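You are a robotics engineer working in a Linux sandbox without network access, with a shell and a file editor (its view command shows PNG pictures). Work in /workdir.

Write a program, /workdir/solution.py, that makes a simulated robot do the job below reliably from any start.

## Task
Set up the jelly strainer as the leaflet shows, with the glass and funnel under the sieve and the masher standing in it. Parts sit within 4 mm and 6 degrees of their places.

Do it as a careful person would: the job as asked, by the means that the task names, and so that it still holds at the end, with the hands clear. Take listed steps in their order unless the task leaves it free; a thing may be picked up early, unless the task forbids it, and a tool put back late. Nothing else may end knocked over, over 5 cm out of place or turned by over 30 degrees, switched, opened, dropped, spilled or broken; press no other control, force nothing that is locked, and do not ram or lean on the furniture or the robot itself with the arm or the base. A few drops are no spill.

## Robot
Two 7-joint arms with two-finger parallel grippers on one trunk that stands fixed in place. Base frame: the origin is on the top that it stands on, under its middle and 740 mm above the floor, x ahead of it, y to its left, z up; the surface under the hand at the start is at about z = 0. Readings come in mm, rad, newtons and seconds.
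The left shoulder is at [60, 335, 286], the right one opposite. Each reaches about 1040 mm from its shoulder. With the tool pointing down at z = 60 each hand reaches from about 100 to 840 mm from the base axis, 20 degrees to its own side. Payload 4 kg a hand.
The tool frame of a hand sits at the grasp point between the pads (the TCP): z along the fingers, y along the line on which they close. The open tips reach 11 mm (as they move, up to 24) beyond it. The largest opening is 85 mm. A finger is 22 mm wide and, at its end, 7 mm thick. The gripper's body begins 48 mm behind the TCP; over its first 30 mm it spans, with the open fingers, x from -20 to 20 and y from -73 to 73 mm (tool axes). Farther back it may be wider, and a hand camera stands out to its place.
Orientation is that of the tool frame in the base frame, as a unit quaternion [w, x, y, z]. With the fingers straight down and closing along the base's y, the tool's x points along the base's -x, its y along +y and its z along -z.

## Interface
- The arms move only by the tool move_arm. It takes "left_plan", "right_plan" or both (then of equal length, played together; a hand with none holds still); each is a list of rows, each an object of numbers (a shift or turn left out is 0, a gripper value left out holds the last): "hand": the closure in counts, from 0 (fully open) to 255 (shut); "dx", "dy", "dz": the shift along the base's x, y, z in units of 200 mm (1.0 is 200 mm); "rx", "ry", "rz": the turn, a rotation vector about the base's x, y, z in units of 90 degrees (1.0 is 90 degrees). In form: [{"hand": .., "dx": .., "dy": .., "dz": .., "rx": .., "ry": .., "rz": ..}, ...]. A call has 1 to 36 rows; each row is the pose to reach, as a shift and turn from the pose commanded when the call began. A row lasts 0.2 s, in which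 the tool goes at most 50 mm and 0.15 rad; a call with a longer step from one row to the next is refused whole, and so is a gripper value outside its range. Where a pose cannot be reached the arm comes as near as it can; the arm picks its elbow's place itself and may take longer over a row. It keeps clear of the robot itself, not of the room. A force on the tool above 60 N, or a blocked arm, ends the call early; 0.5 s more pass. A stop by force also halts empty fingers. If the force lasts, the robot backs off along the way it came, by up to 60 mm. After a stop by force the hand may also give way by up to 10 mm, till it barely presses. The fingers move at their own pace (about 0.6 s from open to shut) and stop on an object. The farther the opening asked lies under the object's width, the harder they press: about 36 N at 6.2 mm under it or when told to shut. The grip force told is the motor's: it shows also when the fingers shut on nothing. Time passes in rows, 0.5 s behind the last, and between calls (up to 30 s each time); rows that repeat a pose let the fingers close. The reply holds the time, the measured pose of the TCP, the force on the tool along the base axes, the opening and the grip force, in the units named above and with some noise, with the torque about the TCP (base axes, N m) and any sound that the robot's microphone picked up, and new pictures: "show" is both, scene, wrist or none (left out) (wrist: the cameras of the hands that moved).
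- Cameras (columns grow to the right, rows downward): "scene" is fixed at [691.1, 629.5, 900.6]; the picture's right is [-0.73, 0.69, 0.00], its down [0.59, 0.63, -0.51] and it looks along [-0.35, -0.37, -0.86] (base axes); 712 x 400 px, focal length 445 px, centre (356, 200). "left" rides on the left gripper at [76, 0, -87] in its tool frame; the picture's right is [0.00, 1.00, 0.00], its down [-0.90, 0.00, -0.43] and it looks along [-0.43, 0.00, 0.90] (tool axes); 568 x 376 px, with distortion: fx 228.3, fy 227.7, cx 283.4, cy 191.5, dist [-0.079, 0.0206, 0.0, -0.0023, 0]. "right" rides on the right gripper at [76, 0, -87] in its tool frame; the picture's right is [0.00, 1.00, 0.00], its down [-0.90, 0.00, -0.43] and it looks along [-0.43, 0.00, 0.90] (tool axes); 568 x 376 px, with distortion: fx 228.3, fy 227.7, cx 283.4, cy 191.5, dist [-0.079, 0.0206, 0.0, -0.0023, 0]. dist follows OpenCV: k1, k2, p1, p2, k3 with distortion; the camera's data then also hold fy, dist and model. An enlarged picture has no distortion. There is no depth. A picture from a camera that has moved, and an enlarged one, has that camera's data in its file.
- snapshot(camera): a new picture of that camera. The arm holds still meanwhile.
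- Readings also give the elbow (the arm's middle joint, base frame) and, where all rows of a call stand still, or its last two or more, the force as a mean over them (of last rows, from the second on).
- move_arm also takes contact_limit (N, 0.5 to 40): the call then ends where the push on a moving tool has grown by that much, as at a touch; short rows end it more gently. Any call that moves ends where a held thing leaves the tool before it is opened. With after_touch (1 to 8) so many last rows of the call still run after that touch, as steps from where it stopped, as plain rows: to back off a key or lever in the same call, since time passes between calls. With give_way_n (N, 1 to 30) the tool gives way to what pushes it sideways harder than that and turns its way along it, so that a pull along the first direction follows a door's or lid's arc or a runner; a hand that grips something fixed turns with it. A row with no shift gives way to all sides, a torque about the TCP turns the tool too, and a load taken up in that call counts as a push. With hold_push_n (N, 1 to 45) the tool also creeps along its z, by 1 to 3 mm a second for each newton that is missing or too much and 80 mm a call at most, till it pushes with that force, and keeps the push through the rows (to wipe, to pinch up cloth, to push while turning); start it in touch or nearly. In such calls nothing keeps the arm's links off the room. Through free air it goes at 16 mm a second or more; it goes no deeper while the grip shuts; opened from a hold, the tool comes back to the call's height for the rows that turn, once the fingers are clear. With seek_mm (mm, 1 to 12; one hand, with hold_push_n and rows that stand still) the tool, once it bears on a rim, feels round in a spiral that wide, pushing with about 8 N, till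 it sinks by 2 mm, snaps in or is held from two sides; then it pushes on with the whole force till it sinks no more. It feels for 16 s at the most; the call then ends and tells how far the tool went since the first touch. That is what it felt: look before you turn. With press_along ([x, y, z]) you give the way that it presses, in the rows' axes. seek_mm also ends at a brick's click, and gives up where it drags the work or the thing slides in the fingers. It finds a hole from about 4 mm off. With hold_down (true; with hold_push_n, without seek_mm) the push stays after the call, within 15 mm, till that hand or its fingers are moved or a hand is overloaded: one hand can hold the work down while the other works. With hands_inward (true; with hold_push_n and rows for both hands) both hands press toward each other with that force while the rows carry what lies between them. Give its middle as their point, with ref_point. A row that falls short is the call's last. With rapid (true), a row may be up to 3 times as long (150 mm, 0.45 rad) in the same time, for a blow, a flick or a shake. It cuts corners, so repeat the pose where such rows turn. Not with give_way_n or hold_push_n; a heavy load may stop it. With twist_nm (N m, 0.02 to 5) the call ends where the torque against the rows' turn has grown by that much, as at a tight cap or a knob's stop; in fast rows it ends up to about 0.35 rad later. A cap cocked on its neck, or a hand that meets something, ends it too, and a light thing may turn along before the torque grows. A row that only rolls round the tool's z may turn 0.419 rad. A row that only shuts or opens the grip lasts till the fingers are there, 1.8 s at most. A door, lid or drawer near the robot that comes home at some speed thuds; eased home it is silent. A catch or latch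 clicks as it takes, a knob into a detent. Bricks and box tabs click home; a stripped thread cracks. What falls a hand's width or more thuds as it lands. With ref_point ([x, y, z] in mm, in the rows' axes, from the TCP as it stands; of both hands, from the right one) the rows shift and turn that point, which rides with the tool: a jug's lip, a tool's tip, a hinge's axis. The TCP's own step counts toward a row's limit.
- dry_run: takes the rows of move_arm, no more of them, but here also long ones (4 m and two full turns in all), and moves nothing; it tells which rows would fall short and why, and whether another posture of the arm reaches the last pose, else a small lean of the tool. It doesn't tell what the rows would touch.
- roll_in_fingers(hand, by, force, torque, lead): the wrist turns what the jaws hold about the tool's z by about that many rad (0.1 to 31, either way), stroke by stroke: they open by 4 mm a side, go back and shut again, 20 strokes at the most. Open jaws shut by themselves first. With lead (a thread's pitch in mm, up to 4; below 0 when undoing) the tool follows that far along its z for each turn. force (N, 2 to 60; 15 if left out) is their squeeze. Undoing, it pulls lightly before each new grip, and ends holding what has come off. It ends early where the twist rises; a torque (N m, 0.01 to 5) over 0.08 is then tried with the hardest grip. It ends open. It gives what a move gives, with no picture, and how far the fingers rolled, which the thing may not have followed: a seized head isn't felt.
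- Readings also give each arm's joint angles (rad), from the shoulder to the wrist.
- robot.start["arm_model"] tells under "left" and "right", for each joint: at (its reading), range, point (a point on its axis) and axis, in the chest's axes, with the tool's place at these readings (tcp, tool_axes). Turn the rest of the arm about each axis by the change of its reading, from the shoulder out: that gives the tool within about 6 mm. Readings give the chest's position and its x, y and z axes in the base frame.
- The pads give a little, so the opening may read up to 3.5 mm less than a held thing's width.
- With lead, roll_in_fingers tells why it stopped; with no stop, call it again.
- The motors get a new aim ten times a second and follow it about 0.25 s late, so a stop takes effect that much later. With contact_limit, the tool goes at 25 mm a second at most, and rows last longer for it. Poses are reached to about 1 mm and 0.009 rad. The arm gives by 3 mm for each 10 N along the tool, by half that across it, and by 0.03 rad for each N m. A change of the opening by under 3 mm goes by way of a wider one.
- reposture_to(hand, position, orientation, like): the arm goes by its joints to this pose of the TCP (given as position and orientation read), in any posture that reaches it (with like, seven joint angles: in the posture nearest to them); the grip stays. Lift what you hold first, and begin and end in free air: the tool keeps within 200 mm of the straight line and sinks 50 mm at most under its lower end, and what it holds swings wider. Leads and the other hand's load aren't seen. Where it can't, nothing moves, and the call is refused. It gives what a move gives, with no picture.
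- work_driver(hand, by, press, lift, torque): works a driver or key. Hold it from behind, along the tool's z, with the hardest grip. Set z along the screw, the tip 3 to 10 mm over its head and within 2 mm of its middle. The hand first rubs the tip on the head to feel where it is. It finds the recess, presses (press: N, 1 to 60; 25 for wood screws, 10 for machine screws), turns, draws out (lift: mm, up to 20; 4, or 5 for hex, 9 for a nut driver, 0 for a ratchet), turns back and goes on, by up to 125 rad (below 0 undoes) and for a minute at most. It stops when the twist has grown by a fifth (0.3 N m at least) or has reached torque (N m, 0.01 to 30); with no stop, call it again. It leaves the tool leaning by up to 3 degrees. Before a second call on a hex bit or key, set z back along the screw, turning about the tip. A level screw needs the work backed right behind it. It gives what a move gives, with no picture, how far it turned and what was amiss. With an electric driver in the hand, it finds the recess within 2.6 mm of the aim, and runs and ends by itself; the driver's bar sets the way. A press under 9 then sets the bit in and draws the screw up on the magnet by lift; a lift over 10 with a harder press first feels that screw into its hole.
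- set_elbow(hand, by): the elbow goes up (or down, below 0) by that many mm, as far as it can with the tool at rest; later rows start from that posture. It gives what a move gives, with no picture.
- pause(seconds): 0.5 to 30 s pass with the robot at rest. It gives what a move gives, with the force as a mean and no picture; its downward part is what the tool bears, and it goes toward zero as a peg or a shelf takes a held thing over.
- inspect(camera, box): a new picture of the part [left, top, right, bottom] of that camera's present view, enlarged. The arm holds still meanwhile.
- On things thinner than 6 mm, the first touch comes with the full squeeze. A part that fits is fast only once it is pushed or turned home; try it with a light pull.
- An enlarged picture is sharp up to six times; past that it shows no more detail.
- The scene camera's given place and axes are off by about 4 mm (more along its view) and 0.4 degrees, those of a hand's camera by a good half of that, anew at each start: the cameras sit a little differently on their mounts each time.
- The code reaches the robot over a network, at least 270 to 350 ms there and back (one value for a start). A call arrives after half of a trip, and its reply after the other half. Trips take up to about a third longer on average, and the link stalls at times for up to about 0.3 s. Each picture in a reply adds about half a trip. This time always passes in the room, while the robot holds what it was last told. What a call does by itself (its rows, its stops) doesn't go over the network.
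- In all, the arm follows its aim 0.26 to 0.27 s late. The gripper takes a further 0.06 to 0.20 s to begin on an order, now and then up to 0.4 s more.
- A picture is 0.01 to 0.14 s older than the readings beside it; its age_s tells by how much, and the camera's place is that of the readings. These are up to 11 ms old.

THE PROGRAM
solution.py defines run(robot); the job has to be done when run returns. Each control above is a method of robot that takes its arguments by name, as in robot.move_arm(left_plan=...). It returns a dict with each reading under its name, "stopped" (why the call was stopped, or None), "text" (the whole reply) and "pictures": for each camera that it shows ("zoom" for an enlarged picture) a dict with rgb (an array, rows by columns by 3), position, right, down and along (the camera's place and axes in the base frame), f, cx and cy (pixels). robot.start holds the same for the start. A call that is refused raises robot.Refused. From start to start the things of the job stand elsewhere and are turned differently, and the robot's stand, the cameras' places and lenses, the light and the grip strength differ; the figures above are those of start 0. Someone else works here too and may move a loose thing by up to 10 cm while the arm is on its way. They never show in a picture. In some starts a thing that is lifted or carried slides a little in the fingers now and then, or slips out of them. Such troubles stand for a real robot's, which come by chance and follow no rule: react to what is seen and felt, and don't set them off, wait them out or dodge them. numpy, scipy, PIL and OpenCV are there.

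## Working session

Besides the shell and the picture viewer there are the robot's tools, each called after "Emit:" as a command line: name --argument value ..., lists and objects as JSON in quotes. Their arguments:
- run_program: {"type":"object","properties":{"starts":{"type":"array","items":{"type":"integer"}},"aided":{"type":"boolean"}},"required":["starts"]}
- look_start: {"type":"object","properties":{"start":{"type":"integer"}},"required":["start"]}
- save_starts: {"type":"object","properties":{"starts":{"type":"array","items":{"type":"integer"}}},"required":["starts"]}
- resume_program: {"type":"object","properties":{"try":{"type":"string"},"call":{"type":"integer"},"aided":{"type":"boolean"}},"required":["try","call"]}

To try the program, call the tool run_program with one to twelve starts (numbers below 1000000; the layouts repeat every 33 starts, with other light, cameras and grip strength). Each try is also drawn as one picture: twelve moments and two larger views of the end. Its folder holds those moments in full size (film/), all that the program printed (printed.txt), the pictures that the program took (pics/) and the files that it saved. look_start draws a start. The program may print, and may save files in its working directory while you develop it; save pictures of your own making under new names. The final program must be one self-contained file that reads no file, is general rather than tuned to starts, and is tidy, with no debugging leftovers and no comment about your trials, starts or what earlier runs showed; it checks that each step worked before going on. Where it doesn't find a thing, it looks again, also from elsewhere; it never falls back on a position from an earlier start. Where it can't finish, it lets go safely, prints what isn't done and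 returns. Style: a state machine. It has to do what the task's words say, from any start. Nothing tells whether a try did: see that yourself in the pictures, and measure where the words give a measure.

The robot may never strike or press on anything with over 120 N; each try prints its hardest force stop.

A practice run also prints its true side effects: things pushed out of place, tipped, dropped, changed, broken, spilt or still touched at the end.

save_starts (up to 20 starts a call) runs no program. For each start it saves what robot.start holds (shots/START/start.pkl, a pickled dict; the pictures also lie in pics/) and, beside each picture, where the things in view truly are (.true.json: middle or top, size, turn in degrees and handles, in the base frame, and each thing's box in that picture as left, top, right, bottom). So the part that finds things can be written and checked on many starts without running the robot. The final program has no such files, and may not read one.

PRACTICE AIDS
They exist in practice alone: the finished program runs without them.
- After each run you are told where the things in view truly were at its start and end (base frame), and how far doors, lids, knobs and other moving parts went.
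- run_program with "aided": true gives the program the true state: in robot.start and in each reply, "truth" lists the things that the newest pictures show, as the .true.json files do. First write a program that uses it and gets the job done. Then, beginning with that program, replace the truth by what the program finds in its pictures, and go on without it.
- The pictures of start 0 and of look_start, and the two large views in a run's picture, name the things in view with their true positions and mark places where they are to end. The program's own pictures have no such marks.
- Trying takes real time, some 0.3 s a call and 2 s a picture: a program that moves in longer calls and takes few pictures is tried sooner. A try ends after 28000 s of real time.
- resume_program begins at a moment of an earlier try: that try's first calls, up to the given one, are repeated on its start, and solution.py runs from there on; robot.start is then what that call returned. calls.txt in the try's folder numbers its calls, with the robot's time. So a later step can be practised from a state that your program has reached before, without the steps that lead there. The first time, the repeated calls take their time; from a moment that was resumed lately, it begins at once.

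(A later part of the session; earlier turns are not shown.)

```bash
cd /workdir; cat src/f_find.py src/g_bench.py
```

```text
# ---------------------------------------------------------------- finding things on the table

# Lower and upper bounds of redness, blueness and brightness, counted from the table's own.
TINTS = {
    "table": ((-0.06, -0.1, -0.7), (0.07, 0.07, 0.5)),
    "blue": ((-9, 0.33, -9), (-0.24, 9, 9)),
    "red": ((0.45, -9, -9), (9, 9, 9)),
    "white": ((-0.3, 0.07, -0.2), (-0.06, 0.33, 9)),
    "grey": ((-0.27, 0.16, -1.5), (-0.08, 0.4, 0.2)),
    "beech": ((0.032, -0.26, -9), (0.22, -0.02, 9)),
    "brown": ((0.068, -0.2, -9), (0.3, 0.11, 0.0)),
    "paper": ((-0.17, 0.0, -9), (-0.035, 0.22, 0.1)),
    "yellow": ((-0.2, -9, -9), (0.15, -0.27, 9)),
}
# Shade and warm light redden the table too; for the woods, so much of all three counts as redness.
REDNESS = {"beech": (1, 0, 0.125), "brown": (1, 0.9, 0)}
CELL = 5.0
TABLE = table_grid(np.arange(-220, 900, CELL), np.arange(-900, 900, CELL))


def tinted(colours, tint):
    low, high = np.array(TINTS[tint], np.float32)
    if tint in REDNESS:
        colours = np.dstack([colours @ np.array(REDNESS[tint], np.float32), colours[..., 1:]])
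    inside = np.minimum(colours - low, high - colours) / np.array([0.04, 0.04, 0.2], np.float32)
    return np.clip(inside + 0.5, 0, 1).prod(-1)


class Survey:
    """What a set of wide views tells about where things stand."""

    def __init__(self, views):
        self.views, self.layers = views, {}

    def layer(self, tint, height):
        """For each place at this height: the share of the views that show the tint there."""
        if (tint, height) not in self.layers:
            votes, voters = 0.0, 0.2
            for view in self.views:
                pixels = view.project(TABLE + height * UP)
                seen = view.sample(view.unhidden, pixels)
                votes = votes + seen * view.sample(tinted(view.colour - view.table_colour, tint), pixels)
                voters = voters + seen
            self.layers[tint, height] = votes / voters
        return self.layers[tint, height]

    def wood(self, share):
        """Where so many of the views show the table top, without specks and small gaps."""
        cells = cv2.morphologyEx(np.uint8(self.layer("table", 0) > share), cv2.MORPH_OPEN, np.ones((5, 5)))
        return cv2.morphologyEx(cells, cv2.MORPH_CLOSE, np.ones((21, 21)))

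    @cached_property
    def inland(self):
        """How far each place lies inside the hull of the robot's stand and the table top round it."""
        stand = np.uint8((abs(TABLE[..., 0] - 20) < 40) & (abs(TABLE[..., 1]) < 380))
        stretches = cv2.findContours(self.wood(0.3) | stand, cv2.RETR_EXTERNAL, cv2.CHAIN_APPROX_SIMPLE)[0]
        top = cv2.fillConvexPoly(stand, cv2.convexHull(max(stretches, key=cv2.contourArea)), 1)
        return CELL * cv2.distanceTransform(top, cv2.DIST_L2, 3)

    @property
    def bare(self):
        """How far the bare table top reaches round each place."""
        return np.minimum(CELL * cv2.distanceTransform(self.wood(0.4), cv2.DIST_L2, 3), self.inland - 40)

    def share(self, tint, points):
        return np.mean([np.roll(self.layer(tint, 20 * round(z / 20)), (-round(x / CELL), -round(y / CELL)), (0, 1))
                        for x, y, z in points], axis=0)

    def candidates(self, kind, taken, count, lying=False):
        """The places, outside the taken ones, where the colours look most like this kind."""
        body, around = kind.on_its_side() if lying else (kind.body, kind.around)
        period = np.pi if lying else kind.period
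        yaws = np.arange(0, period, 7.5 * DEG) if period >= np.pi else [0.0]
        stances = [upright(0, 0, height, yaw) for yaw in yaws for height in ((0, 15) if lying else (0,))]
        scores = np.array([self.share(kind.tint, place(stance, body))
                           - self.share(kind.tint, place(stance, around)) for stance in stances])
        possible = np.linalg.norm(TABLE, axis=-1) < 820 if kind is LEAFLET else self.inland > 0.7 * kind.radius
        best = scores.max(0) * possible
        best[clearance(taken, TABLE[:, :, None] + (40 if lying else 5) * UP, 0) < np.clip(kind.radius - 10, 5, 20)] = 0
        for _ in range(count):
            cell = np.unravel_index(best.argmax(), best.shape)
            if best[cell] < 0.15:
                break
            pose = frame(TABLE[cell]) @ stances[scores[:, cell[0], cell[1]].argmax()]
            yield pose @ kind.resting(kind.lying) if lying else pose, best[cell]
            best[np.linalg.norm(TABLE - TABLE[cell], axis=-1) < 60] = 0

    def nearest_views(self, kind, guess):
        """The three views that show a thing best."""
        def merit(view):
            seen = view.sample(view.unhidden, view.project(place(guess, kind.body))[None]).mean()
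            return seen ** 2 / np.linalg.norm(view.camera[:3, 3] - guess[:3, 3])

        return sorted(self.views, key=merit)[-3:]

    def confirm(self, kind, guess):
        """The mean of an upright outline's fits in the views that show the place best."""
        spread = (6 + kind.radius / 25,) * 2 + (0, 0, 0, 24 / kind.radius if kind.period >= np.pi else kind.period / 3.4)
        fits = [fit_outline([view], kind.pieces, guess, spread) for view in self.nearest_views(kind, guess)]
        fits = sorted((fit for fit in fits if fit.points), key=lambda fit: fit.match * np.sqrt(fit.points))
        if not fits:
            return Fit(guess)
        match = np.average([fit.match for fit in fits], weights=[fit.points for fit in fits])
        return Fit(fits[-1].pose, match, fits[-1].points)

    def fits(self, kind, taken, known, hints, others):
        """Fits at the likely places, and how well the colour speaks for each.

        Without hints the thing stands on the table; with them, it may be there or lie anywhere.
        """
        guesses = [] if kind is LEG else list(self.candidates(kind, taken, 8 if kind is LEAFLET else 3))
        guesses = [(pose, 0.5) for pose in known] + guesses
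        if hints is None:
            return [(self.confirm(kind, guess), colour) for guess, colour in guesses]
        guesses = guesses[:3] + [(hint, 0.5) for hint in hints]
        if kind.lying:
            guesses += self.candidates(kind, taken, 3, lying=True)
        return [(fit_fallen(self.nearest_views(kind, guess), kind, guess, others), colour) for guess, colour in guesses]

    def find(self, kind, taken, known, doubted, hints, others):
        """The likeliest pose of this kind, or None. Each doubt about a place halves its rating."""
        best, best_rating = None, 0.01
        for fit, colour in self.fits(kind, taken, known, hints, others):
            rating = colour * fit.match ** 2 / 2 ** sum(gap(fit.pose, pose) < 25 for pose in doubted)
            if rating > best_rating:
                best, best_rating = fit.pose, rating
        return best

    def wall(self, outward):
        """How far to this side the table meets a wall; infinite if none is in sight."""
        strip = table_grid(np.arange(120, 450, CELL), outward * np.arange(200, 1000, CELL))
        seen = warm = wood = np.zeros(strip.shape[:2], bool)
        for view in self.views:
            pixels = view.project(strip)
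            shown = view.sample(view.unhidden - view.glare.max(-1), pixels) > 0.5
            colour = view.sample(view.colour, pixels) - view.table_colour
            seen, warm = seen | shown, warm | shown & (colour[..., 0] + 0.1 * colour[..., 2].clip(0) > -0.045)
            wood = wood | shown & (tinted(colour, "table") > 0.5)
        seen, warm, wood = (cells.sum(0).reshape(-1, 4).mean(1) * CELL for cells in (seen, warm, wood))
        bands = np.flatnonzero(seen >= 170)
        last_warm, last_wood = (bands[some[bands] > 0.1 * seen[bands]].max(initial=-1) for some in (warm, wood))
        return 200 + 4 * CELL * (last_wood + 1) if (bands > last_warm).sum() >= 3 else np.inf


# ---------------------------------------------------------------- the leaflet's steps

STEEPEST = 58 * DEG  # the tool's greatest tilt from straight down


@dataclass(frozen=True, eq=False)
class Grip:
    """Where the pads take a part."""
    heights: tuple       # on the part, the best first
    widths: tuple        # between which the opening reads while they hold it
    opening: float       # on the way there and away
    beyond: float = 0.0  # how far beyond the TCP they touch
    radius: float = 0.0  # of the rim that they pinch; 0 if they span the part

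    def frames(self, part):
        """The frames, in the part's own, that the tool may have."""
        tilts = np.array([12, 24, 34] + [45, 56, 73, 90, 107, 124, 135] * int(toppled(part))) * DEG
        sides = (90 * DEG, -90 * DEG) if self.radius else (90 * DEG,)
        for height, tilt, side in product(self.heights, np.r_[0, tilts, -tilts], sides):
            height += 7 * abs(np.sin(tilt)) * bool(self.radius) * np.sign(np.cos(tilt))
            yield tool_frame([-self.radius, 0, height, side, tilt, 0]) @ frame(-self.beyond * UP)

    def takes(self, kind, part, hold):
        """The tool's poses for this frame that close on a level line and keep off the ground."""
        skin, poses = place(part, kind.skin), []
        for tool in (pose @ hold for pose in alike(kind, part)):
            if -tool[2, 2] > np.cos(STEEPEST) and abs(tool[2, 1]) < 0.22:
                apart = np.linalg.norm(skin[:, :2] - place(tool, self.beyond * UP)[:2], axis=1)
                ground = skin[apart < kind.radius + 20, 2].min()
                half = self.widths[0] / 2 + 8
                tips = place(tool, corners((-11, 11), (-half, half), (tip_reach(np.mean(self.widths)),)))
                poses.append(raised(tool_pose(tool), max(ground * (ground > 4) + 1.2 - tips[:, 2].min(), 0)))
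        return np.reshape(poses, (-1, 6))


GRIPS = {  # for a part that stands; then, if they differ, for one on its side and one upside down
    GLASS: (Grip((50,), (44, 59), 80), Grip((42,), (44, 59), 68, 11)),
    FUNNEL: (Grip((41,), (72, 83), 85, -10), Grip((41,), (72, 83), 85), Grip((7,), (35, 55), 68, 11)),
    LEG: (Grip((160,), (6, 15), 36), Grip((105, 135, 165, 60), (6, 15), 24, 15)),
    HOOP: (Grip((9.5,), (3, 12), 28, 17, 52.5),),
    SIEVE: (Grip((79.5,), (2, 10), 22, 19, 46.5),),
    MASHER: (Grip((108,), (18, 33), 55), Grip((78,), (18, 33), 40, 10)),
}


def grip_for(kind, part):
    return GRIPS[kind][:1 + int(toppled(part)) + int(lean_of(part) > 150 * DEG)][-1]


@dataclass(frozen=True, eq=False)
class Step:
    kind: Kind
    seat: np.ndarray     # where its underside belongs, in the foot's frame
    depth: float         # how far it goes in
    inside: Kind = None  # the part on which it is centred

    @property
    def lift(self):
        """How far the part has to rise to come free."""
        return 48 if self.kind is LEG else 20


GLASS_SEAT = FOOT_PLATE * UP
FUNNEL_SEAT = GLASS_SEAT + (GLASS.height - FUNNEL_LEDGE) * UP
HOOP_SEAT = (FOOT_PLATE + LEG_SHOULDER) * UP
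SIEVE_SEAT = HOOP_SEAT + (HOOP.height - SIEVE_FLANGE) * UP
STEPS = [
    Step(GLASS, GLASS_SEAT, SOCKET_TOP - FOOT_PLATE),
    Step(FUNNEL, FUNNEL_SEAT, FUNNEL_LEDGE, GLASS),
    *(Step(LEG, socket + FOOT_PLATE * UP, SOCKET_TOP - FOOT_PLATE) for socket in TRIPOD),
    Step(HOOP, HOOP_SEAT, LEG.height - LEG_SHOULDER),
    Step(SIEVE, SIEVE_SEAT, SIEVE_FLANGE + 4, HOOP),
    Step(MASHER, SIEVE_SEAT + SIEVE_FLOOR * UP, SIEVE.height - SIEVE_FLOOR, SIEVE),
]


def alike(kind, pose):
    """The poses in which a thing of this kind looks as it does in the given one."""
    if toppled(pose) and not kind.period:  # begin with its y axis level
        pose = pose @ upright(0, 0, 0, np.arctan2(pose[2, 1], pose[2, 0]))
    return [pose @ upright(0, 0, 0, turn) for turn in np.arange(0, 2 * np.pi - 0.01, kind.period or 15 * DEG)]


@dataclass(frozen=True, eq=False)
class Seat:
    """A place in which a part is to stand."""
    kind: Kind
    pose: np.ndarray
    depth: float

    def puttings(self, tool, held):
        """The tool's poses that would put the held part there."""
        pose = self.pose if self.kind.period else upright(*self.pose[:3, 3], yaw_of(tool @ held))
        tools = [one @ np.linalg.inv(held) for one in alike(self.kind, pose)]
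        return np.reshape([tool_pose(one) for one in tools if -one[2, 2] > np.cos(STEEPEST + 0.2)], (-1, 6))


class Bed(Seat):
    """A bare place on which a part is to be laid on its side, so that it can be gripped anew."""

    def puttings(self, tool, held):
        def miss(pitch):
            part = tool_frame([0, 0, 0, 0, pitch, 0]) @ held
            return abs(lean_of(part) - (self.kind.lying or 48 * DEG)) + 0.05 * abs(pitch)

        best, poses = min(np.linspace(-STEEPEST, STEEPEST, 59), key=miss), []
        for pitch in {best, np.clip(best, -46 * DEG, 46 * DEG)}:
            tool = tool_frame([0, 0, 0, tool_pose(tool)[3], pitch, 0])
            under = np.r_[place(tool @ held, self.kind.middle)[:2], place(tool @ held, self.kind.skin)[:, 2].min()]
            poses += [tool_pose(self.pose @ upright(0, 0, 0, turn) @ frame(-under) @ tool)
                      for turn in np.arange(24) * 15 * DEG] * int(miss(pitch) < 24 * DEG)
        return np.reshape(poses, (-1, 6))


class Bench:
    """What is known of the things on the table."""

    def __init__(self):
        self.poses = {}                       # of the things that stand by themselves, by kind
        self.doubted = defaultdict(list)      # where a closer look did not show a kind
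        self.upset = {}                       # the kinds that may have fallen, and where to look first
        self.stocked = list(BLOCK_HOLES)      # the holes of the block that hold a leg
        self.chosen = None                    # the hole of the leg that is being fetched
        self.built = {}                       # for each step done, its part's place in the foot's frame
        self.quinces, self.walls, self.bare = [], [], None

    def sought(self):
        """The kinds to look for: the plainest first, and last those that may have fallen."""
        loose = {step.kind for step in STEPS if step not in self.built} - {LEG}
        kinds = [kind for kind in (FOOT, HOOP, FUNNEL, BLOCK, SIEVE, GLASS, MASHER, LEG, LEAFLET)
                 if kind in {FOOT, BLOCK, LEAFLET, *loose, *self.upset}]
        return sorted(kinds, key=lambda kind: kind in self.upset)

    def doubt(self, kind):
        """Notes that a thing was not found as it was expected."""
        if kind in self.poses:
            self.doubted[kind].append(self.poses[kind])
        if kind not in (FOOT, BLOCK, LEG):
            self.upset.setdefault(kind, [])

    def take_stock(self, survey, columns, in_hand):
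        """Finds everything anew. Returns the kinds that are missing."""
        if LEG not in self.upset and self.poses.pop(LEG, None) is not None:
            self.stocked.append(self.chosen)
        taken = MAST[:1] + columns
        self.bare = np.minimum(survey.bare, clearance(taken, TABLE[:, :, None], 30))
        self.quinces = [Slab(pose, QUINCE.height, radius=QUINCE.radius)
                        for pose, colour in survey.candidates(QUINCE, taken, 4) if colour > 0.4]
        missing = []
        for kind in self.sought():
            if kind is in_hand:
                continue
            known = [self.poses[kind]] if kind in self.poses else []
            pose = survey.find(kind, taken + self.quinces, known, self.doubted[kind], self.upset.get(kind),
                               self.fixtures())
            if pose is not None:
                self.note(kind, pose)
                taken = taken + self.solids(kind)
            elif kind is not LEAFLET and (kind is not BLOCK or self.stocked):
                missing.append(kind)
        return missing

    def note_walls(self, survey):
        """Notes the walls at the sides, with room for cupboards. They lie well beyond the work."""
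        self.walls = []
        for outward in (1, -1):
            beyond = [outward * pose[1, 3] + 250 for kind, pose in self.poses.items() if kind not in self.upset]
            distance = max(survey.wall(outward), *beyond, 0)
            if np.isfinite(distance):
                self.walls += [Slab(upright(0, outward * (distance + 200)), 2000, (2000, 200)),
                               Slab(upright(0, outward * distance, 600), 1400, (2000, 130))]

    def note(self, kind, pose):
        """Notes a roughly measured pose. The foot and the block keep the order of their holes."""
        known = self.poses.get(kind)
        if kind in (FOOT, BLOCK) and known is not None:
            pose = min(alike(kind, pose), key=lambda one: abs(wrap(yaw_of(one) - yaw_of(known))))
            if kind is FOOT and abs(place(pose, TRIPOD) - place(known, TRIPOD)).max() < 3:
                return
        self.poses[kind] = pose

    def solids(self, kind):
        pose = self.poses[kind]
        if kind is LEAFLET:
            slope = Rotation.from_rotvec((-np.arctan2(*(SHEET[2] - SHEET[1])[1:]), 0, 0)).as_matrix()
            return [Slab(pose @ frame((0, SHEET[0, 1], 0), slope), 305, (225, 6)),
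                    Slab(pose @ upright(0, 70), kind.height, (225, 30))]
        if kind is BLOCK:
            return [Slab(pose, kind.height, (80, 35))] + [
                Slab(pose @ frame(hole), LEG.height, radius=LEG.radius) for hole in self.stocked]
        if kind is FOOT:
            return ([Slab(pose, FOOT_PLATE, radius=kind.radius)]
                    + [Slab(pose @ frame(socket), SOCKET_TOP, radius=12) for socket in TRIPOD]
                    + [Slab(pose @ frame(at), step.kind.height, radius=min(step.kind.radius, 56))
                       for step, at in self.built.items()])
        if kind is HOOP:
            return [Slab(pose @ frame(piece.at), piece.z.max(), radius=piece.r.max()) for piece in kind.pieces]
        return [Slab(pose, kind.height, radius=kind.radius)]

    def obstacles(self, but=None):
        return MAST + self.walls + self.quinces + [
            solid for kind in self.poses if kind is not but for solid in self.solids(kind)]

    def built_pieces(self, but=None):
        return [piece.shifted(at) for step, at in self.built.items() if step is not but
                for piece in step.kind.pieces]

    def fixtures(self, but=None):
        """The stand and the leg block as they are now: their pieces, and their poses."""
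        pieces = {FOOT: FOOT.pieces + self.built_pieces(but),
                  BLOCK: BLOCK.pieces + [LEG.pieces[0].shifted(hole) for hole in self.stocked]}
        return [(pieces[kind], self.poses[kind]) for kind in pieces if kind in self.poses]

    def next_part(self, kind):
        """The pose of the part to be taken; of legs, the one in the block nearest to the foot."""
        if kind is LEG and self.stocked and LEG not in self.poses and LEG not in self.upset:
            self.stocked.sort(key=lambda hole: gap(self.poses[BLOCK] @ frame(hole), self.poses[FOOT]))
            self.chosen = self.stocked.pop(0)
            self.poses[LEG] = self.poses[BLOCK] @ frame(self.chosen)
        if kind not in self.poses:
            self.upset.setdefault(kind, [])
            raise Lost(f"the {kind.name} has not been found")
        return self.poses[kind]

    def seat(self, step):
        """Where a step's part belongs."""
        centres = [at for done, at in self.built.items() if done.kind is step.inside] or [step.seat]
        return Seat(step.kind, self.poses[FOOT] @ upright(*centres[0][:2], step.seat[2]), step.depth)

    def offset(self, step, part):
        """How far the middle of a step's part is from its place, in the foot's frame."""
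        return place(np.linalg.inv(self.poses[FOOT]) @ part, step.kind.middle) - step.kind.middle - step.seat

    def sits_right(self, step, part, within=3.6):
        return np.linalg.norm(self.offset(step, part)) < within and lean_of(part) < 5 * DEG

    def tick_off(self, step, part):
        self.built[step] = step.seat + self.offset(step, part) * (1, 1, 0)
        for notes in (self.poses, self.upset, self.doubted):
            notes.pop(step.kind, None)

    def reopen(self, step):
        """Notes that a step's part was not seen to sit right."""
        self.built.pop(step, None)
        self.upset[step.kind] = [self.seat(step).pose]

    def clearing(self, kind, near):
        """The roomiest place about the given point."""
        room = np.minimum(self.bare + 20, clearance(self.obstacles(but=kind), TABLE[:, :, None], 0))
        merit = np.minimum(room, 170) - 0.25 * np.linalg.norm(TABLE - near, axis=-1)
        return frame(TABLE[np.unravel_index(merit.argmax(), merit.shape)])
```

```bash
cd /workdir; cat src/h_plan.py
```

```text
# ---------------------------------------------------------------- planning for both arms

CARRY_HEIGHT = 130.0  # of the finger tips or the load over the table
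HOVER = 28.0          # of a part over what it goes into


class Team:
    """The two arms at the bench: where they can go, and how."""

    def __init__(self, robot, bench):
        self.bench, self.arms = bench, [Arm(robot, side) for side in ("left", "right")]
        self.free = []                  # the arms that may move
        self.tried = defaultdict(list)  # the grips planned so far, by arm and step

    def enlist(self, views):
        """Frees the arms that the views show to be far enough from the walls."""
        self.bench.note_walls(Survey(views))
        self.free = [arm for arm in self.arms
                     if arm in self.free or clearance(self.bench.walls, arm.chain.shoulder[None], 0) > 210]

    def other(self, arm):
        return self.arms[arm is self.arms[0]]

    def obstacles(self, arm):
        other = self.other(arm)
        return self.bench.obstacles() + other.chain.rods(other.joints)

    @staticmethod
    def way(arm, joints, start, goals, balls, obstacles, sink=0.0):
        """The number of the first goal that has a clear way, and that way; or None."""
        for number, goal in enumerate(goals):
            poses = arm.chain.route(joints, start, goal, balls, obstacles, balls[:, 2].max() + CARRY_HEIGHT, sink)
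            if poses is not None:
                return number, poses
        return None

    def travel(self, arm, goals, sink=0.0, detour=True):
        """Goes to the first of the goals that has a clear way, and returns its number.

        If none has, it goes by way of a resting pose, where it takes a plainer posture.
        """
        balls, obstacles = arm.balls(), self.obstacles(arm)
        arm.raise_elbow(balls, obstacles)
        found = self.way(arm, arm.joints, arm.pose, goals, balls, obstacles, sink)
        rests = self.rests(arm, [frame(goals[0][:3])]) if not found and detour and len(goals) else []
        if len(rests):
            self.travel(arm, [*rests, raised(arm.pose, 120), raised(arm.pose, 60)], detour=False)
            arm.swing(cheapest(rests, np.linalg.norm((rests - arm.pose)[:, :3], axis=1), 5), balls, obstacles)
            return self.travel(arm, goals, sink, detour=False)
        trouble = arm.glide(found[1]) if found else f"the {arm.side} arm has no clear way"
        if trouble:
            raise Setback(trouble)
        arm.raise_elbow(balls, obstacles)
        return found[0]

    def rests(self, arm, work):
        """The arm's resting poses: first those that keep well away from the places of work."""
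        rests = arm.rests[np.isfinite(arm.chain.strain(arm.rests, [0], arm.balls(), self.bench.walls))]
        away = np.min([np.linalg.norm(rests[:, :2] - pose[:2, 3], axis=1) for pose in work], axis=0)
        return rests[np.argsort(-np.minimum(away, 320), kind="stable")] if arm in self.free else rests[:0]

    def park(self, arm, work):
        rests = self.rests(arm, work)
        if len(rests) and np.linalg.norm(rests[0, :3] - arm.pose[:3]) > 10:
            self.travel(arm, rests)

    def face(self, arm, point, before_camera, used, pitch=12 * DEG):
        """Brings the point to that place before the camera, if it can from a side not yet used."""
        poses = np.array([(0, 0, 0, yaw * DEG, pitch + more * DEG, 0)
                          for yaw, more in product(range(0, 360, 20), (-22, -7, 8, 23))])
        poses[:, :3] = point - tool_axes(poses) @ place(arm.mount, before_camera)
        cost = arm.chain.strain(poses, [-15, 0], arm.balls(), self.obstacles(arm)) + 100 * abs(poses[:, 4] - pitch)
        for view in used:
            cost += 200 * np.exp(-wrap(poses[:, 3] - tool_pose(view.tool)[3]) ** 2 / 3)
        goals = cheapest(poses, cost, 6)
        if len(goals):
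            self.travel(arm, goals)
            arm.rest()
        return len(goals) > 0

    @staticmethod
    def hovers(arm, starts, seat, held, balls, obstacles):
        """The tool's poses with the part over its seat, and what each costs from each of the starts."""
        poses = arm.chain.unwound(seat.puttings(tool_frame(starts[0]), held))
        rises = [0, max(seat.depth + HOVER, CARRY_HEIGHT - seat.pose[2, 3])]
        strain = arm.chain.strain(poses, rises, balls, obstacles) if len(poses) else 0
        if isinstance(seat, Bed):  # crosswise to the arm, it can be gripped from either end
            strain = strain + 400 * np.cos(poses[:, 3] - arm.chain.bearing(poses)) ** 2
        twist = abs(arm.chain.unwound(starts)[:, 3, None] - poses[:, 3])
        return raised(poses, seat.depth + HOVER), strain + 20 * twist + tilting(poses)

    def picks(self, arm, step, part, seat):
        """The cost of taking the part to a seat with this arm, and the best frames to grip it in."""
        other = self.other(arm)
        rests = self.rests(other, [part, seat.pose])
        parked = other.chain.posture(rests)[0][0] if len(rests) else other.joints
        obstacles = self.bench.obstacles(but=step.kind) + other.chain.rods(parked)
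        grip = grip_for(step.kind, part)
        balls, takes, costs = hand_balls(grip.opening), np.zeros((0, 6)), np.zeros(0)
        for number, hold in enumerate(grip.frames(part)):
            poses = grip.takes(step.kind, part, hold)
            if len(poses):
                putting = self.hovers(arm, poses, seat, np.linalg.inv(hold), balls, obstacles)[1].min(1, initial=np.inf)
                taking = arm.chain.strain(poses, [0, 70, CARRY_HEIGHT], balls, obstacles)
                takes, costs = np.r_[takes, poses], np.r_[costs, taking + putting + tilting(poses) + 3 * number]
        for pose in self.tried[arm, step]:
            costs += 500 * (np.linalg.norm(np.c_[(takes - pose)[:, :3], 60 * wrap(takes - pose)[:, 3:]], axis=1) < 25)
        good = []
        for number in cheapest(np.arange(len(takes)), costs, 12):
            held, start = np.linalg.inv(tool_frame(takes[number])) @ part, raised(takes[[number]], step.lift)
            hovers, strains = self.hovers(arm, start, seat, held, balls, obstacles)
            loaded = np.r_[balls, load_balls(step.kind, held)] + (0, 0, 0, 6)
            if self.way(arm, arm.chain.posture(start)[0][0], start[0], cheapest(hovers, strains[0], 3), loaded, obstacles):
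                good.append(number)
            if len(good) == 3:
                break
        stretch = 0.4 * max(gap(part, frame(arm.chain.shoulder)) - 450, 0)
        return costs[good].min(initial=np.inf) + stretch, [tool_frame(pose) for pose in takes[good]]

    def assign(self, step, part, favourite):
        """The best arm for a part, its frames to grip it in, and where it is to take it; or None.

        A fallen part that cannot go straight to its seat is first stood up, or else turned, in a clearing.
        """
        arms = [arm for arm in self.free if arm.calibrated]
        plans = [[(arm, self.bench.seat(step)) for arm in arms]]
        if toppled(part):
            spots = [self.bench.clearing(step.kind, (380, 150 * arm.outward, 0)) for arm in arms]
            plans += [[(arm, stance(step.kind, spot, 0)) for arm, spot in zip(arms, spots)]
                      for stance in ((Bed,) if step.kind is LEG else (Seat, Bed))]
        for plan in plans:
            options = [(*self.picks(arm, step, part, seat), arm, seat) for arm, seat in plan]
            if any(option[1] for option in options):
                _, tools, arm, seat = min(options, key=lambda option: option[0] + 40 * (option[2] is not favourite))
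                self.tried[arm, step] += [tool_pose(tool) for tool in tools]
                return arm, tools, seat
        return None


def tilting(poses):
    return 150 * abs(poses[:, 4]) + 450 * poses[:, 4] ** 2


def cheapest(things, costs, count):
    order = np.argsort(costs)[:count]
    return things[order[np.isfinite(costs[order])]]
```

```bash
cd /workdir; cat src/i_job.py
```

```text
# ---------------------------------------------------------------- the job

class State(Enum):
    SURVEY = auto()
    CALIBRATE = auto()
    EXAMINE = auto()
    APPROACH = auto()
    GRASP = auto()
    CARRY = auto()
    INSERT = auto()
    RELEASE = auto()
    CHECK = auto()
    AUDIT = auto()
    LAY_DOWN = auto()
    RECOVER = auto()
    PUT_BACK = auto()
    FINISH = auto()
    DONE = auto()


GOOD_MATCH = 0.38
PATIENCE = 8  # setbacks in one step


class Job:
    """The state machine. Each state is a method that returns the next state."""

    def __init__(self, robot):
        self.robot, self.bench = robot, Bench()
        self.team = Team(robot, self.bench)
        self.first_views = [arm.view(arm.lens) for arm in self.team.arms]
        self.team.enlist(self.first_views)
        self.arm = self.team.arms[0]  # the one at work
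        self.grip = GRIPS[GLASS][0]   # how it takes the part
        self.hold = None              # the frame that its tool is to have in the part's
        self.origin = None            # where the part was taken from
        self.clearing = None          # where it is to be put down, if it cannot go straight to its seat
        self.audited = True           # whether the stand was looked over since a part was last taken
        self.record = defaultdict(list)  # the setbacks in each step

    @property
    def step(self):
        return next((step for step in STEPS if step not in self.bench.built), None)

    @property
    def setbacks(self):
        return self.record[self.step]

    def run(self):
        state = State.SURVEY
        while state is not State.DONE:
            try:
                state = getattr(self, state.name.lower())()
            except (Setback, self.robot.Refused) as setback:
                print(f"{state.name.lower()}: {setback}")
                self.setbacks.append(setback)
                state = {State.PUT_BACK: State.FINISH, State.FINISH: State.DONE}.get(
                    state, State.RECOVER if len(self.setbacks) < PATIENCE else State.PUT_BACK)

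    def next_step(self):
        if not self.step:
            return State.FINISH if self.audited else State.AUDIT
        return State.EXAMINE if self.step.kind in self.bench.upset else State.APPROACH

    # ------------------------------------------------------------ the states

    def survey(self):
        """Looks over the table from both sides and finds the things on it."""
        bench, team = self.bench, self.team
        views = [] if bench.poses else list(self.first_views)
        for arm in sorted(team.free, key=lambda one: one.pose[1] * one.outward):
            aside = 60 * (len(self.setbacks) % 3)
            for pose in ((450, arm.outward * (220 + aside), 400, np.pi, 25 * DEG, 0),
                         (230 + aside, arm.outward * 130, 380, np.pi, 0, 0), arm.rests[0]):
                with suppress(Setback):
                    team.travel(arm, [np.array(pose, float)], detour=False)
                    views.append(arm.look())
        survey = Survey(views or [arm.look() for arm in team.arms])
        missing = bench.take_stock(survey, [arm.chain.column()[0] for arm in team.arms], self.arm.load)
        if not bench.built:
            team.enlist(self.first_views + views)
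        pressing = [kind for kind in missing if kind not in bench.upset or kind is self.step.kind]
        for kind in pressing:
            bench.doubt(kind)
        if pressing:
            raise Lost("not found: " + ", ".join(kind.name for kind in pressing))
        if self.arm.load:
            return State.CARRY
        if not bench.built:
            return State.CALIBRATE
        return self.next_step() if self.audited else State.AUDIT

    def calibrate(self):
        """Finds out how each hand's camera sits on its mount, from three views of the bare foot."""
        poses = self.bench.poses
        for arm in self.team.free:
            if arm.calibrated:
                continue
            self.arm, views = arm, []
            self.team.park(self.team.other(arm), [poses[FOOT]])
            for before_camera in ((0, 0, 310), (60, -15, 205), (-60, -15, 205)):
                if self.team.face(arm, poses[FOOT][:3, 3] + 30 * UP, before_camera, views):
                    views.append(arm.look(place(poses[FOOT], FOOT.hull(10))))
                    foot = self.locate(FOOT, views[-1], (7, 7, 3, 0, 0, 0.03 if views[1:] else 0.6))
                    poses[FOOT] = upright(*foot[:2, 3], 0, yaw_of(foot))
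            if len(views) > 1:
                mount, foot, miss = calibrate(views, arm.mount, poses[FOOT])
                if miss > 0.7:
                    raise Lost("the views of the foot do not agree")
                arm.mount, arm.calibrated, poses[FOOT] = mount, True, foot
        return self.next_step()

    def examine(self):
        """Looks from two sides at a part that may have fallen or may sit askew."""
        bench, step, kind = self.bench, self.step, self.step.kind
        guess = bench.next_part(kind)
        around = place(guess, kind.middle) + ring(max(kind.radius, kind.height / 2) + 20, 0)
        views = list(islice(self.views_of(np.r_[place(guess, kind.hull(15)), around], 260, 12 * DEG), 2))
        part = self.accept(kind, fit_fallen(views, kind, guess, bench.fixtures()))
        if not bench.sits_right(step, part):
            return State.APPROACH
        bench.tick_off(step, part)
        return self.next_step()

    def approach(self):
        """Chooses the arm and the grip for the next part, and measures the part from above it."""
        step, team = self.step, self.team
        part = self.bench.next_part(step.kind)
        plan = team.assign(step, part, self.arm)
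        if not plan:
            if step.kind not in self.bench.upset:
                self.bench.doubt(step.kind)
            raise Lost(f"the {step.kind.name} is out of reach")
        self.arm, tools, seat = plan
        self.grip, self.clearing = grip_for(step.kind, part), None if seat.depth else seat
        team.park(team.other(self.arm), [part, seat.pose])
        goals = [self.over(part, tool, 30) for tool in tools]
        cramped = self.arm.chain.strain(np.array(goals), [-8], hand_balls(FULL_OPENING), team.obstacles(self.arm))
        if toppled(part) or np.isinf(cramped[0]):
            self.arm.set_opening(self.grip.opening)
        chosen = team.travel(self.arm, goals, goals[0][2] - tools[0][2, 3])
        self.hold = np.linalg.inv(part) @ tools[chosen]
        self.arm.rest()
        self.sight_part(7)
        return State.GRASP

    def grasp(self):
        """Lowers the open fingers round the part, shuts them and lifts it free."""
        arm, step = self.arm, self.step
        part = self.bench.poses[step.kind]
        start, height = self.over(part, part @ self.hold, 6), (part @ self.hold)[2, 3]
        arm.glide([raised(start, 20), start], opening=self.grip.opening)
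        arm.settle(start)
        arm.shift((0, 0, height - start[2]), pace=5, contact_limit=4)
        if arm.pose[2] > height + 4:
            raise Lost(f"the fingers touched something on their way round the {step.kind.name}")
        self.origin = self.sight_part(2)
        arm.settle(tool_pose(self.origin @ self.hold))
        arm.set_opening(0)
        self.audited = False
        self.expect_hold()
        arm.load, arm.held = step.kind, np.linalg.inv(arm.tool) @ self.bench.poses.pop(step.kind)
        arm.shift((0, 0, step.lift), pace=10)
        self.expect_hold()
        return State.CARRY

    def carry(self):
        """Brings the part over its seat, or over the clearing."""
        self.bring(self.clearing or self.bench.seat(self.step))
        return State.LAY_DOWN if self.clearing else State.INSERT

    def insert(self):
        """Measures the part in the fingers and the stand under it, and lowers it until it bears."""
        self.sight_load()
        self.sight_stand()
        self.lower(self.bench.seat(self.step), 2.5)
        return State.RELEASE

    def release(self):
        """Lets go and draws the hand up."""
        self.let_go(0)
        return State.CHECK

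    def check(self):
        """Measures where the part has come to sit."""
        step, bench = self.step, self.bench
        part = self.sight_seated(step, self.arm.look(place(bench.seat(step).pose, step.kind.hull(10))))
        if part is None or not bench.sits_right(step, part):
            bench.reopen(step)
            raise Setback(f"the {step.kind.name} does not seem to sit right")
        bench.tick_off(step, part)
        return self.next_step()

    def audit(self):
        """Looks at the stand from the sides until every part fitted so far is seen to sit right."""
        bench, unseen = self.bench, list(self.bench.built)
        top = max(step.seat[2] + step.kind.height for step in unseen)
        for view in self.views_of(place(bench.poses[FOOT], np.r_[ring(92, 0), ring(75, top)]), 320, -18 * DEG):
            with suppress(Lost):
                self.locate(FOOT, view, (3, 3, 0, 0, 0, 0.03), [(bench.built_pieces(), bench.poses[FOOT])])
                unseen = [step for step in unseen if self.sight_seated(step, view) is None]
                self.audited = True
            if not unseen:
                return self.next_step()
        if not self.audited:
            raise Lost("the stand is not in sight")
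        for step in unseen:
            bench.reopen(step)
        raise Lost("no longer seen in place: " + ", ".join(step.kind.name for step in unseen))

    def lay_down(self):
        """Puts the part down in the clearing."""
        self.sight_load()
        self.lower(self.clearing, 8)
        self.let_go(45)
        raise Lost(f"the {self.step.kind.name} had to be put down for a new grip")

    def recover(self):
        """Backs off after a setback and decides where to go on."""
        arm, step, lost = self.arm, self.step, isinstance(self.setbacks[-1], Lost)
        if arm.load and self.holds():
            arm.shift((0, 0, np.clip(420 - arm.pose[2], 0, 40)), pace=10)
            return State.SURVEY if lost else State.CARRY
        if arm.load:
            self.bench.upset[step.kind] = [self.bench.seat(step).pose, self.origin]
            arm.load, lost = None, True
        self.back_off()
        return State.EXAMINE if self.next_step() is State.EXAMINE and not lost else State.SURVEY

    def put_back(self):
        """Sets down a part that cannot be fitted, where it came from."""
        step, origin = self.step, self.origin
        if self.arm.load and self.holds():
            seat = (Bed(step.kind, frame(place(origin, step.kind.middle) * (1, 1, 0)), 20) if toppled(origin)
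                    else Seat(step.kind, origin, step.lift))
            self.bring(seat)
            with suppress(Setback):
                self.sight_load()
            self.lower(seat, 25)
            self.let_go(0)
        self.back_off()
        return State.FINISH

    def finish(self):
        """Draws the hands clear, and tells what is not done."""
        undone = [step.kind.name for step in STEPS if step not in self.bench.built]
        print("Not in place: " + ", ".join(undone) if undone else "The strainer is set up.")
        self.team.park(self.arm, [self.bench.poses.get(FOOT, frame())])
        return State.DONE

    # ------------------------------------------------------------ moves within the states

    def over(self, part, tool, clear):
        """The tool's pose, raised until the finger tips are clear of the part's top."""
        top = place(part, self.step.kind.skin)[:, 2].max()
        return raised(tool_pose(tool), max(top + clear + tip_reach(self.grip.opening) - tool[2, 3], 0))

    def bring(self, seat):
        arm, team = self.arm, self.team
        team.park(team.other(arm), [arm.tool, seat.pose])
        hovers, costs = team.hovers(arm, arm.pose[None], seat, arm.held, hand_balls(self.grip.opening),
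                                    team.obstacles(arm))
        team.travel(arm, cheapest(hovers, costs[0], 8), seat.depth + HOVER)
        arm.rest()

    def lower(self, seat, within):
        """Lowers the part until it bears, which has to be within so much of the seat."""
        arm = self.arm
        poses = seat.puttings(arm.tool, arm.held)
        if not len(poses):
            raise Setback(f"the {seat.kind.name} has turned too far in the fingers")
        seated = poses[abs(wrap(poses[:, 3:] - arm.pose[3:])).sum(1).argmin()]
        entry = raised(seated, seat.depth + 3)
        if not arm.glide([raised(entry, max(arm.pose[2] - entry[2] - 4, 3)), entry], pace=5, contact_limit=5):
            arm.settle(entry)
            arm.shift((0, 0, -seat.depth - 5), pace=4, contact_limit=10)
        self.expect_hold()
        if arm.pose[2] > seated[2] + within:
            raise Setback(f"the {seat.kind.name} stopped {arm.pose[2] - seated[2]:.0f} mm short of its seat")

    def let_go(self, back):
        """Opens the fingers, and draws them back by so much along themselves and then up."""
        arm, step = self.arm, self.step
        part = self.bench.poses[step.kind] = arm.tool @ arm.held
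        arm.set_opening(self.grip.opening)
        arm.load, drawn = None, arm.aim @ frame(-back * UP)
        arm.glide([tool_pose(drawn), self.over(part, drawn, 20)], pace=20)
        arm.set_opening(FULL_OPENING)

    def back_off(self):
        arm = self.arm
        arm.set_opening(max(arm.opening, self.grip.opening))
        arm.shift((0, 0, np.clip(280 - arm.pose[2], 0, 80)), pace=20)
        arm.set_opening(FULL_OPENING)

    # ------------------------------------------------------------ looking and feeling

    def holds(self):
        least, most = self.grip.widths
        return least < self.arm.opening < most

    def expect_hold(self):
        if not self.holds():
            raise Lost(f"the fingers, {self.arm.opening:.0f} mm apart, do not hold the {self.step.kind.name}")

    def views_of(self, points, distance, pitch):
        """Enlarged views of the points, one after the other from different sides."""
        team, middle, views = self.team, frame(points.mean(0)), []
        for self.arm in sorted(team.free, key=lambda arm: abs(gap(middle, frame(arm.chain.shoulder)) - 380)):
            team.park(team.other(self.arm), [middle])
            for aside in (50, -50):
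                with suppress(Setback):
                    if team.face(self.arm, middle[:3, 3], (aside, -30, distance), views, pitch):
                        views.append(self.arm.look(points))
                        yield views[-1]

    def accept(self, kind, fit):
        if fit.match < GOOD_MATCH:
            self.bench.doubt(kind)
            raise Lost(f"the {kind.name} is not where it was")
        self.bench.poses[kind] = fit.pose
        return fit.pose

    def locate(self, kind, view, spread, others=()):
        """Measures a thing near where it was last seen."""
        guess = self.bench.poses[kind]
        pivot = frame(place(guess, kind.middle)) if toppled(guess) else guess
        return self.accept(kind, fit_outline([view], kind.pieces, guess, spread, pivot, others))

    def sight_part(self, spread):
        """Measures the part that is to be taken."""
        kind = self.step.kind
        guess = self.bench.poses[kind]
        view = self.arm.look(place(guess, kind.hull(2 * spread + 6)))
        lean = 0.01 * (kind is LEG and not toppled(guess))
        turn = spread / max(kind.height, kind.radius) if toppled(guess) else spread * kind.period / 24
        return self.locate(kind, view, (spread, spread, 0, lean, lean, turn), self.bench.fixtures())

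    def sight_load(self):
        """Measures how the part sits in the fingers."""
        arm = self.arm
        self.expect_hold()
        guess = arm.tool @ arm.held
        hull = place(guess, arm.load.hull(10))
        fit = fit_held(arm.look(np.r_[hull, hull - 20 * UP]), arm.load, guess)
        if fit.match < GOOD_MATCH:
            raise Setback(f"the {arm.load.name} cannot be made out in the fingers")
        arm.held = np.linalg.inv(arm.tool) @ fit.pose

    def sight_stand(self):
        """Measures the stand under the held part, unless that hides it."""
        arm, foot, built = self.arm, self.bench.poses[FOOT], self.bench.built_pieces()
        view = arm.look(place(foot, np.r_[FOOT.hull(5), ring(75, self.step.seat[2] + self.step.depth)]))
        pieces, hiding = (FOOT.pieces, built) if arm.load is LEG else (FOOT.pieces + built, [])
        fit = fit_outline([view], pieces, foot, (2, 2, 0, 0, 0, 0.02),
                          others=[(arm.load.pieces, arm.tool @ arm.held), (hiding, foot)])
        if fit.points > 40:
            self.accept(FOOT, fit)

    def sight_seated(self, step, view):
        """The pose of a step's part, if the view shows it at its seat; or None."""
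        spread = (2, 2, 2, 0.02, 0.02, 0.02 * bool(step.kind.period))
        fit = fit_outline([view], step.kind.pieces, self.bench.seat(step).pose, spread,
                          others=self.bench.fixtures(but=step))
        return fit.pose if fit.match > GOOD_MATCH and self.bench.sits_right(step, fit.pose, 6) else None


def run(robot):
    Job(robot).run()
```

```bash
cd /workdir; cat runs/024_start109/printed.txt | head -40; ls runs/024_start109; cat dev/z_debug.py; cat dev/story.py; cat dev/summ.py
```

```text
check: the masher does not seem to sit right
The strainer is set up.
calls.txt
film
film.png
fits.pkl
log.txt
pics
printed.txt
solution.py


# ---- development logging
import pickle, time as _time, traceback
np.set_printoptions(precision=2, suppress=True, linewidth=200)
_LOG = open('log.txt', 'w'); _S = dict(t=0, n=0, truth=[], fits=[], job=None)
def log(*a): print(f"[{_S['n']} {_S['t']:.0f}]", *a, file=_LOG, flush=True)
class Spy:
    def __init__(s, r): s._r = r; s.start = r.start; s.Refused = r.Refused
    def __getattr__(s, name):
        f = getattr(s._r, name)
        def g(**k):
            try: r = f(**k)
            except s.Refused as e:
                log('REFUSED', name, e); raise
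            _S['n'] += 1; _S['t'] = r.get('time', _S['t'])
            if r.get('truth'): _S['truth'] = r['truth']
            if name in ('move_arm', 'reposture_to', 'set_elbow'):
                h = k.get('hand') or ('left' if 'left_plan' in k else 'right')
                extra = {a: b for a, b in r.items() if a not in s.start and a not in ('stopped', 'text', 'truth') and 'mean' not in a and 'allow' not in a and 'stopped' not in a}
                if name == 'move_arm':
                    row = k[h + '_plan'][-1]; aim = _S['job'].team.arms[h == 'right'].aim[:3, 3] + 200 * np.array([row['dx'], row['dy'], row['dz']])
                    _S.setdefault('moves', []).append((_S['n'], h, len(k[h + '_plan']), k.get('contact_limit'), r['stopped'], aim, r[h + '_position'], r['text']))
                log('   ', name[:4], h[0], len(k.get(h + '_plan', [])), {a: b for a, b in k.items() if a in ('contact_limit', 'seek_mm')} or '', r[h + '_position'], 'F', r[h + '_contact_force'], 'w', r[h + '_gripper_width'], r[h + '_grip_force'], 'q', np.array(r[h + '_joint angles']), r['stopped'] or '', extra or '')
                head = r['text'].split('time:')[0].strip()
                if len(head) > 60 and 'as much as was asked' not in head: log('      TEXT', head[:400].replace('\n', ' '))
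            return r
        return g
_fit = fit_outline
def fit_outline(views, pieces, guess, spread, pivot=None, others=()):
    return _note(_fit(views, pieces, guess, spread, pivot, others), views, pieces, guess, spread, pivot, others)
_held = fit_held
def fit_held(view, kind, guess):
    _S['quiet'] = 1; f = _held(view, kind, guess); _S['quiet'] = 0
    return _note(f, [view], kind.pieces, guess, (1, 0.7, 0.5, 0.005, 0.01, 0.01), view.tool, ())
_fallen = fit_fallen
def fit_fallen(views, kind, guess, others=()):
    _S['quiet'] = 1; f = _fallen(views, kind, guess, others); _S['quiet'] = 0
    if views and 'dist' in views[0].picture: _S.setdefault('wide', []).append(f"{kind.name[:3]}{place(f.pose, kind.middle).round().astype(int).tolist()}l{lean_of(f.pose) / DEG:.0f}:{f.match:.2f}".replace(' ', ''))
    return _note(f, views, kind.pieces, guess, (0,) * 6, None, others) if views else f
def _note(f, views, pieces, guess, spread, pivot, others):
    if 'dist' not in views[0].picture and not _S.get('quiet'):
        name = next((k.name for k in (FOOT, HOOP, FUNNEL, GLASS, SIEVE, MASHER, LEG, BLOCK) if k.pieces[0] is pieces[0]), '?')
        d = f.pose @ np.linalg.inv(guess); mid = place(f.pose, next((k.middle for k in (FOOT, HOOP, FUNNEL, GLASS, SIEVE, MASHER, LEG, BLOCK) if k.name == name), UP))
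        log('  fit', len(_S['fits']), name, f'm{f.match:.2f} n{f.points}', f.pose[:3, 3], 'd', f.pose[:3, 3] - guess[:3, 3], Rotation.from_matrix(d[:3, :3]).as_rotvec() / DEG, f'lean {lean_of(f.pose) / DEG:.1f}', *[f"E{(mid - t['centre']).round(1)} {t['tilt']:.0f}" for t in _S['truth'] if t['name'].endswith(name) and np.linalg.norm(t['centre'] - mid) < 40])
        v = views[0]; ser = lambda ps: [(type(p).__name__, p.__dict__) for p in ps]
        _S['fits'].append(dict(name=name, call=_S['n'], view=(v.picture, v.camera, v.tool, v.opening), views=[(v.picture, v.camera, v.tool, v.opening) for v in views], pieces=ser(pieces), guess=guess, spread=spread, pivot=pivot, others=[(ser(p), w) for p, w in others], pose=f.pose, match=f.match, truth=_S['truth']))
    return f
_cal = calibrate
def calibrate(views, mount, guess):
    r = _cal(views, mount, guess); D = np.linalg.inv(mount) @ r[0]
    log('  calib', D[:3, 3], Rotation.from_matrix(D[:3, :3]).as_rotvec() / DEG, r[1][:3, 3], 'miss', round(r[2], 2)); return r
_stock = Bench.take_stock
def _ts(self, survey, *a):
    _S.setdefault('surveys', []).append([(v.picture, v.camera, v.tool, v.opening) for v in survey.views])
    r = _stock(self, survey, *a)
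    log('  stock', {k.name: (*p[:2, 3].round().astype(int).tolist(), round(yaw_of(p) / DEG)) for k, p in self.poses.items()}, len(self.quinces), survey.wall(1), survey.wall(-1))
    if _S.get('wide'): log('  wide', *_S.pop('wide'))
    return r
Bench.take_stock = _ts
def _wrap(name):
    f = getattr(Job, name)
    def g(self):
        log(name.upper(), self.step.kind.name if self.step else '', f'cpu {_time.process_time():.0f}')
        try: return f(self)
        except Setback as e:
            log('SETBACK', e); raise
    setattr(Job, name, g)
for _s in State:
    if _s is not State.DONE: _wrap(_s.name.lower())
def run(robot):
    try:
        _S['job'] = Job(Spy(robot)); _S['job'].run()
    except Exception:
        log(traceback.format_exc()); print(traceback.format_exc()[-600:])
    pickle.dump(dict(fits=_S['fits'], surveys=_S.get('surveys'), moves=_S.get('moves')), open('fits.pkl', 'wb'))
import re,sys,glob,numpy as np
def num(s): return ','.join(f'{float(x):.0f}' for x in s.split())
for d in sorted(glob.glob(f'/workdir/runs/{int(sys.argv[1]):03d}_start{sys.argv[2] if sys.argv[2:] else "*"}')):
    print('==',d.split('/')[-1],end='');on=False;st=''
    for l in open(d+'/log.txt'):
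        m=re.match(r'\[(\d+) \d+\] ([A-Z_]+) (.*)',l)
        if m and m[2]=='DROP': print('\n'+m[1],'DROP',m[3].split('[')[0],num(m[3].split('[')[1][:-1]),end=' | ');on=True
        elif m and m[2] in('SETBACK','REFUSED'):
            if m[3]!='the held thing left the tool': print(('' if on else '\n')+f'<{m[1]} {st[:3]}: '+re.sub(r'the |; the comm.*|stopped in ','',m[3])[:70]+'>',end=' ')
            on=True
        elif m:
            if m[2]=='APPROACH' and st=='CHECK': on=False
            st=m[2]
        if 'Error' in l: print(l.strip())
        m=re.search(r'fit (\d+) (\S+) .*?m([\d.]+) n(\d+) \[(.*?)\] d \[(.*?)\] \[(.*?)\] lean (\S+) ?(E\[(.*?)\] (\d+))?',l)
        if m and on and (m[2]!='foot' or float(m[3])<.6):
            print(f"{st[:3]}{m[1]}{'f'*(m[2]=='foot')} m{m[3][1:]} l{float(m[8]):.0f}"+(f"/{m[11]} e{np.linalg.norm(np.array(m[10].split(),float)):.0f}" if m[9] else ' e?')+(f" @{num(m[5])}" if st=='EXAMINE' else f" d{np.linalg.norm(np.array(m[6].split(),float)):.0f}"),end='; ')
    print()
import re,sys,glob,numpy as np
for d in sorted(sum((glob.glob(f'/workdir/runs/{int(a):03d}_*') for a in sys.argv[1:]),[])):
    st='';out=[];prev=None
    for l in open(d+'/log.txt'):
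        m=re.match(r'\[(\d+) \d+\] ([A-Z_]+) ',l)
        if m and m[2] not in('SETBACK','REFUSED'):st=m[2]
        m=re.search(r'fit (\d+) (\S+) .*?m([\d.]+) n(\d+) \[(.*?)\] d \[(.*?)\] \[(.*?)\]',l)
        if m:
            dd=np.array(m[6].split(),float);r=np.array(m[7].split(),float);ma=float(m[3])
            if st!='CALIBRATE' and (ma<.5 or (st!='APPROACH' and (np.linalg.norm(dd)>(5 if m[2]=='sieve' and st=='INSERT' else 3) or np.linalg.norm(r)>3))): out.append(f"{st[:3]}{m[1]} {m[2]} m{ma} d{np.linalg.norm(dd):.1f} r{np.linalg.norm(r):.1f}")
        if 'calib' in l and 'miss' in l and float(l.split()[-1])>.3: out.append('miss'+l.split()[-1])
        if 'SETBACK' in l or 'REFUSED' in l or 'TEXT' in l or 'sound' in l or ('stopped' in l and 'as much as' not in l): out.append('<'+re.sub(r' +',' ',re.sub(r'q \[.*?\]','',l.strip()))[:200]+'>')
    print(d.split('/')[-1],'; '.join(out))
```

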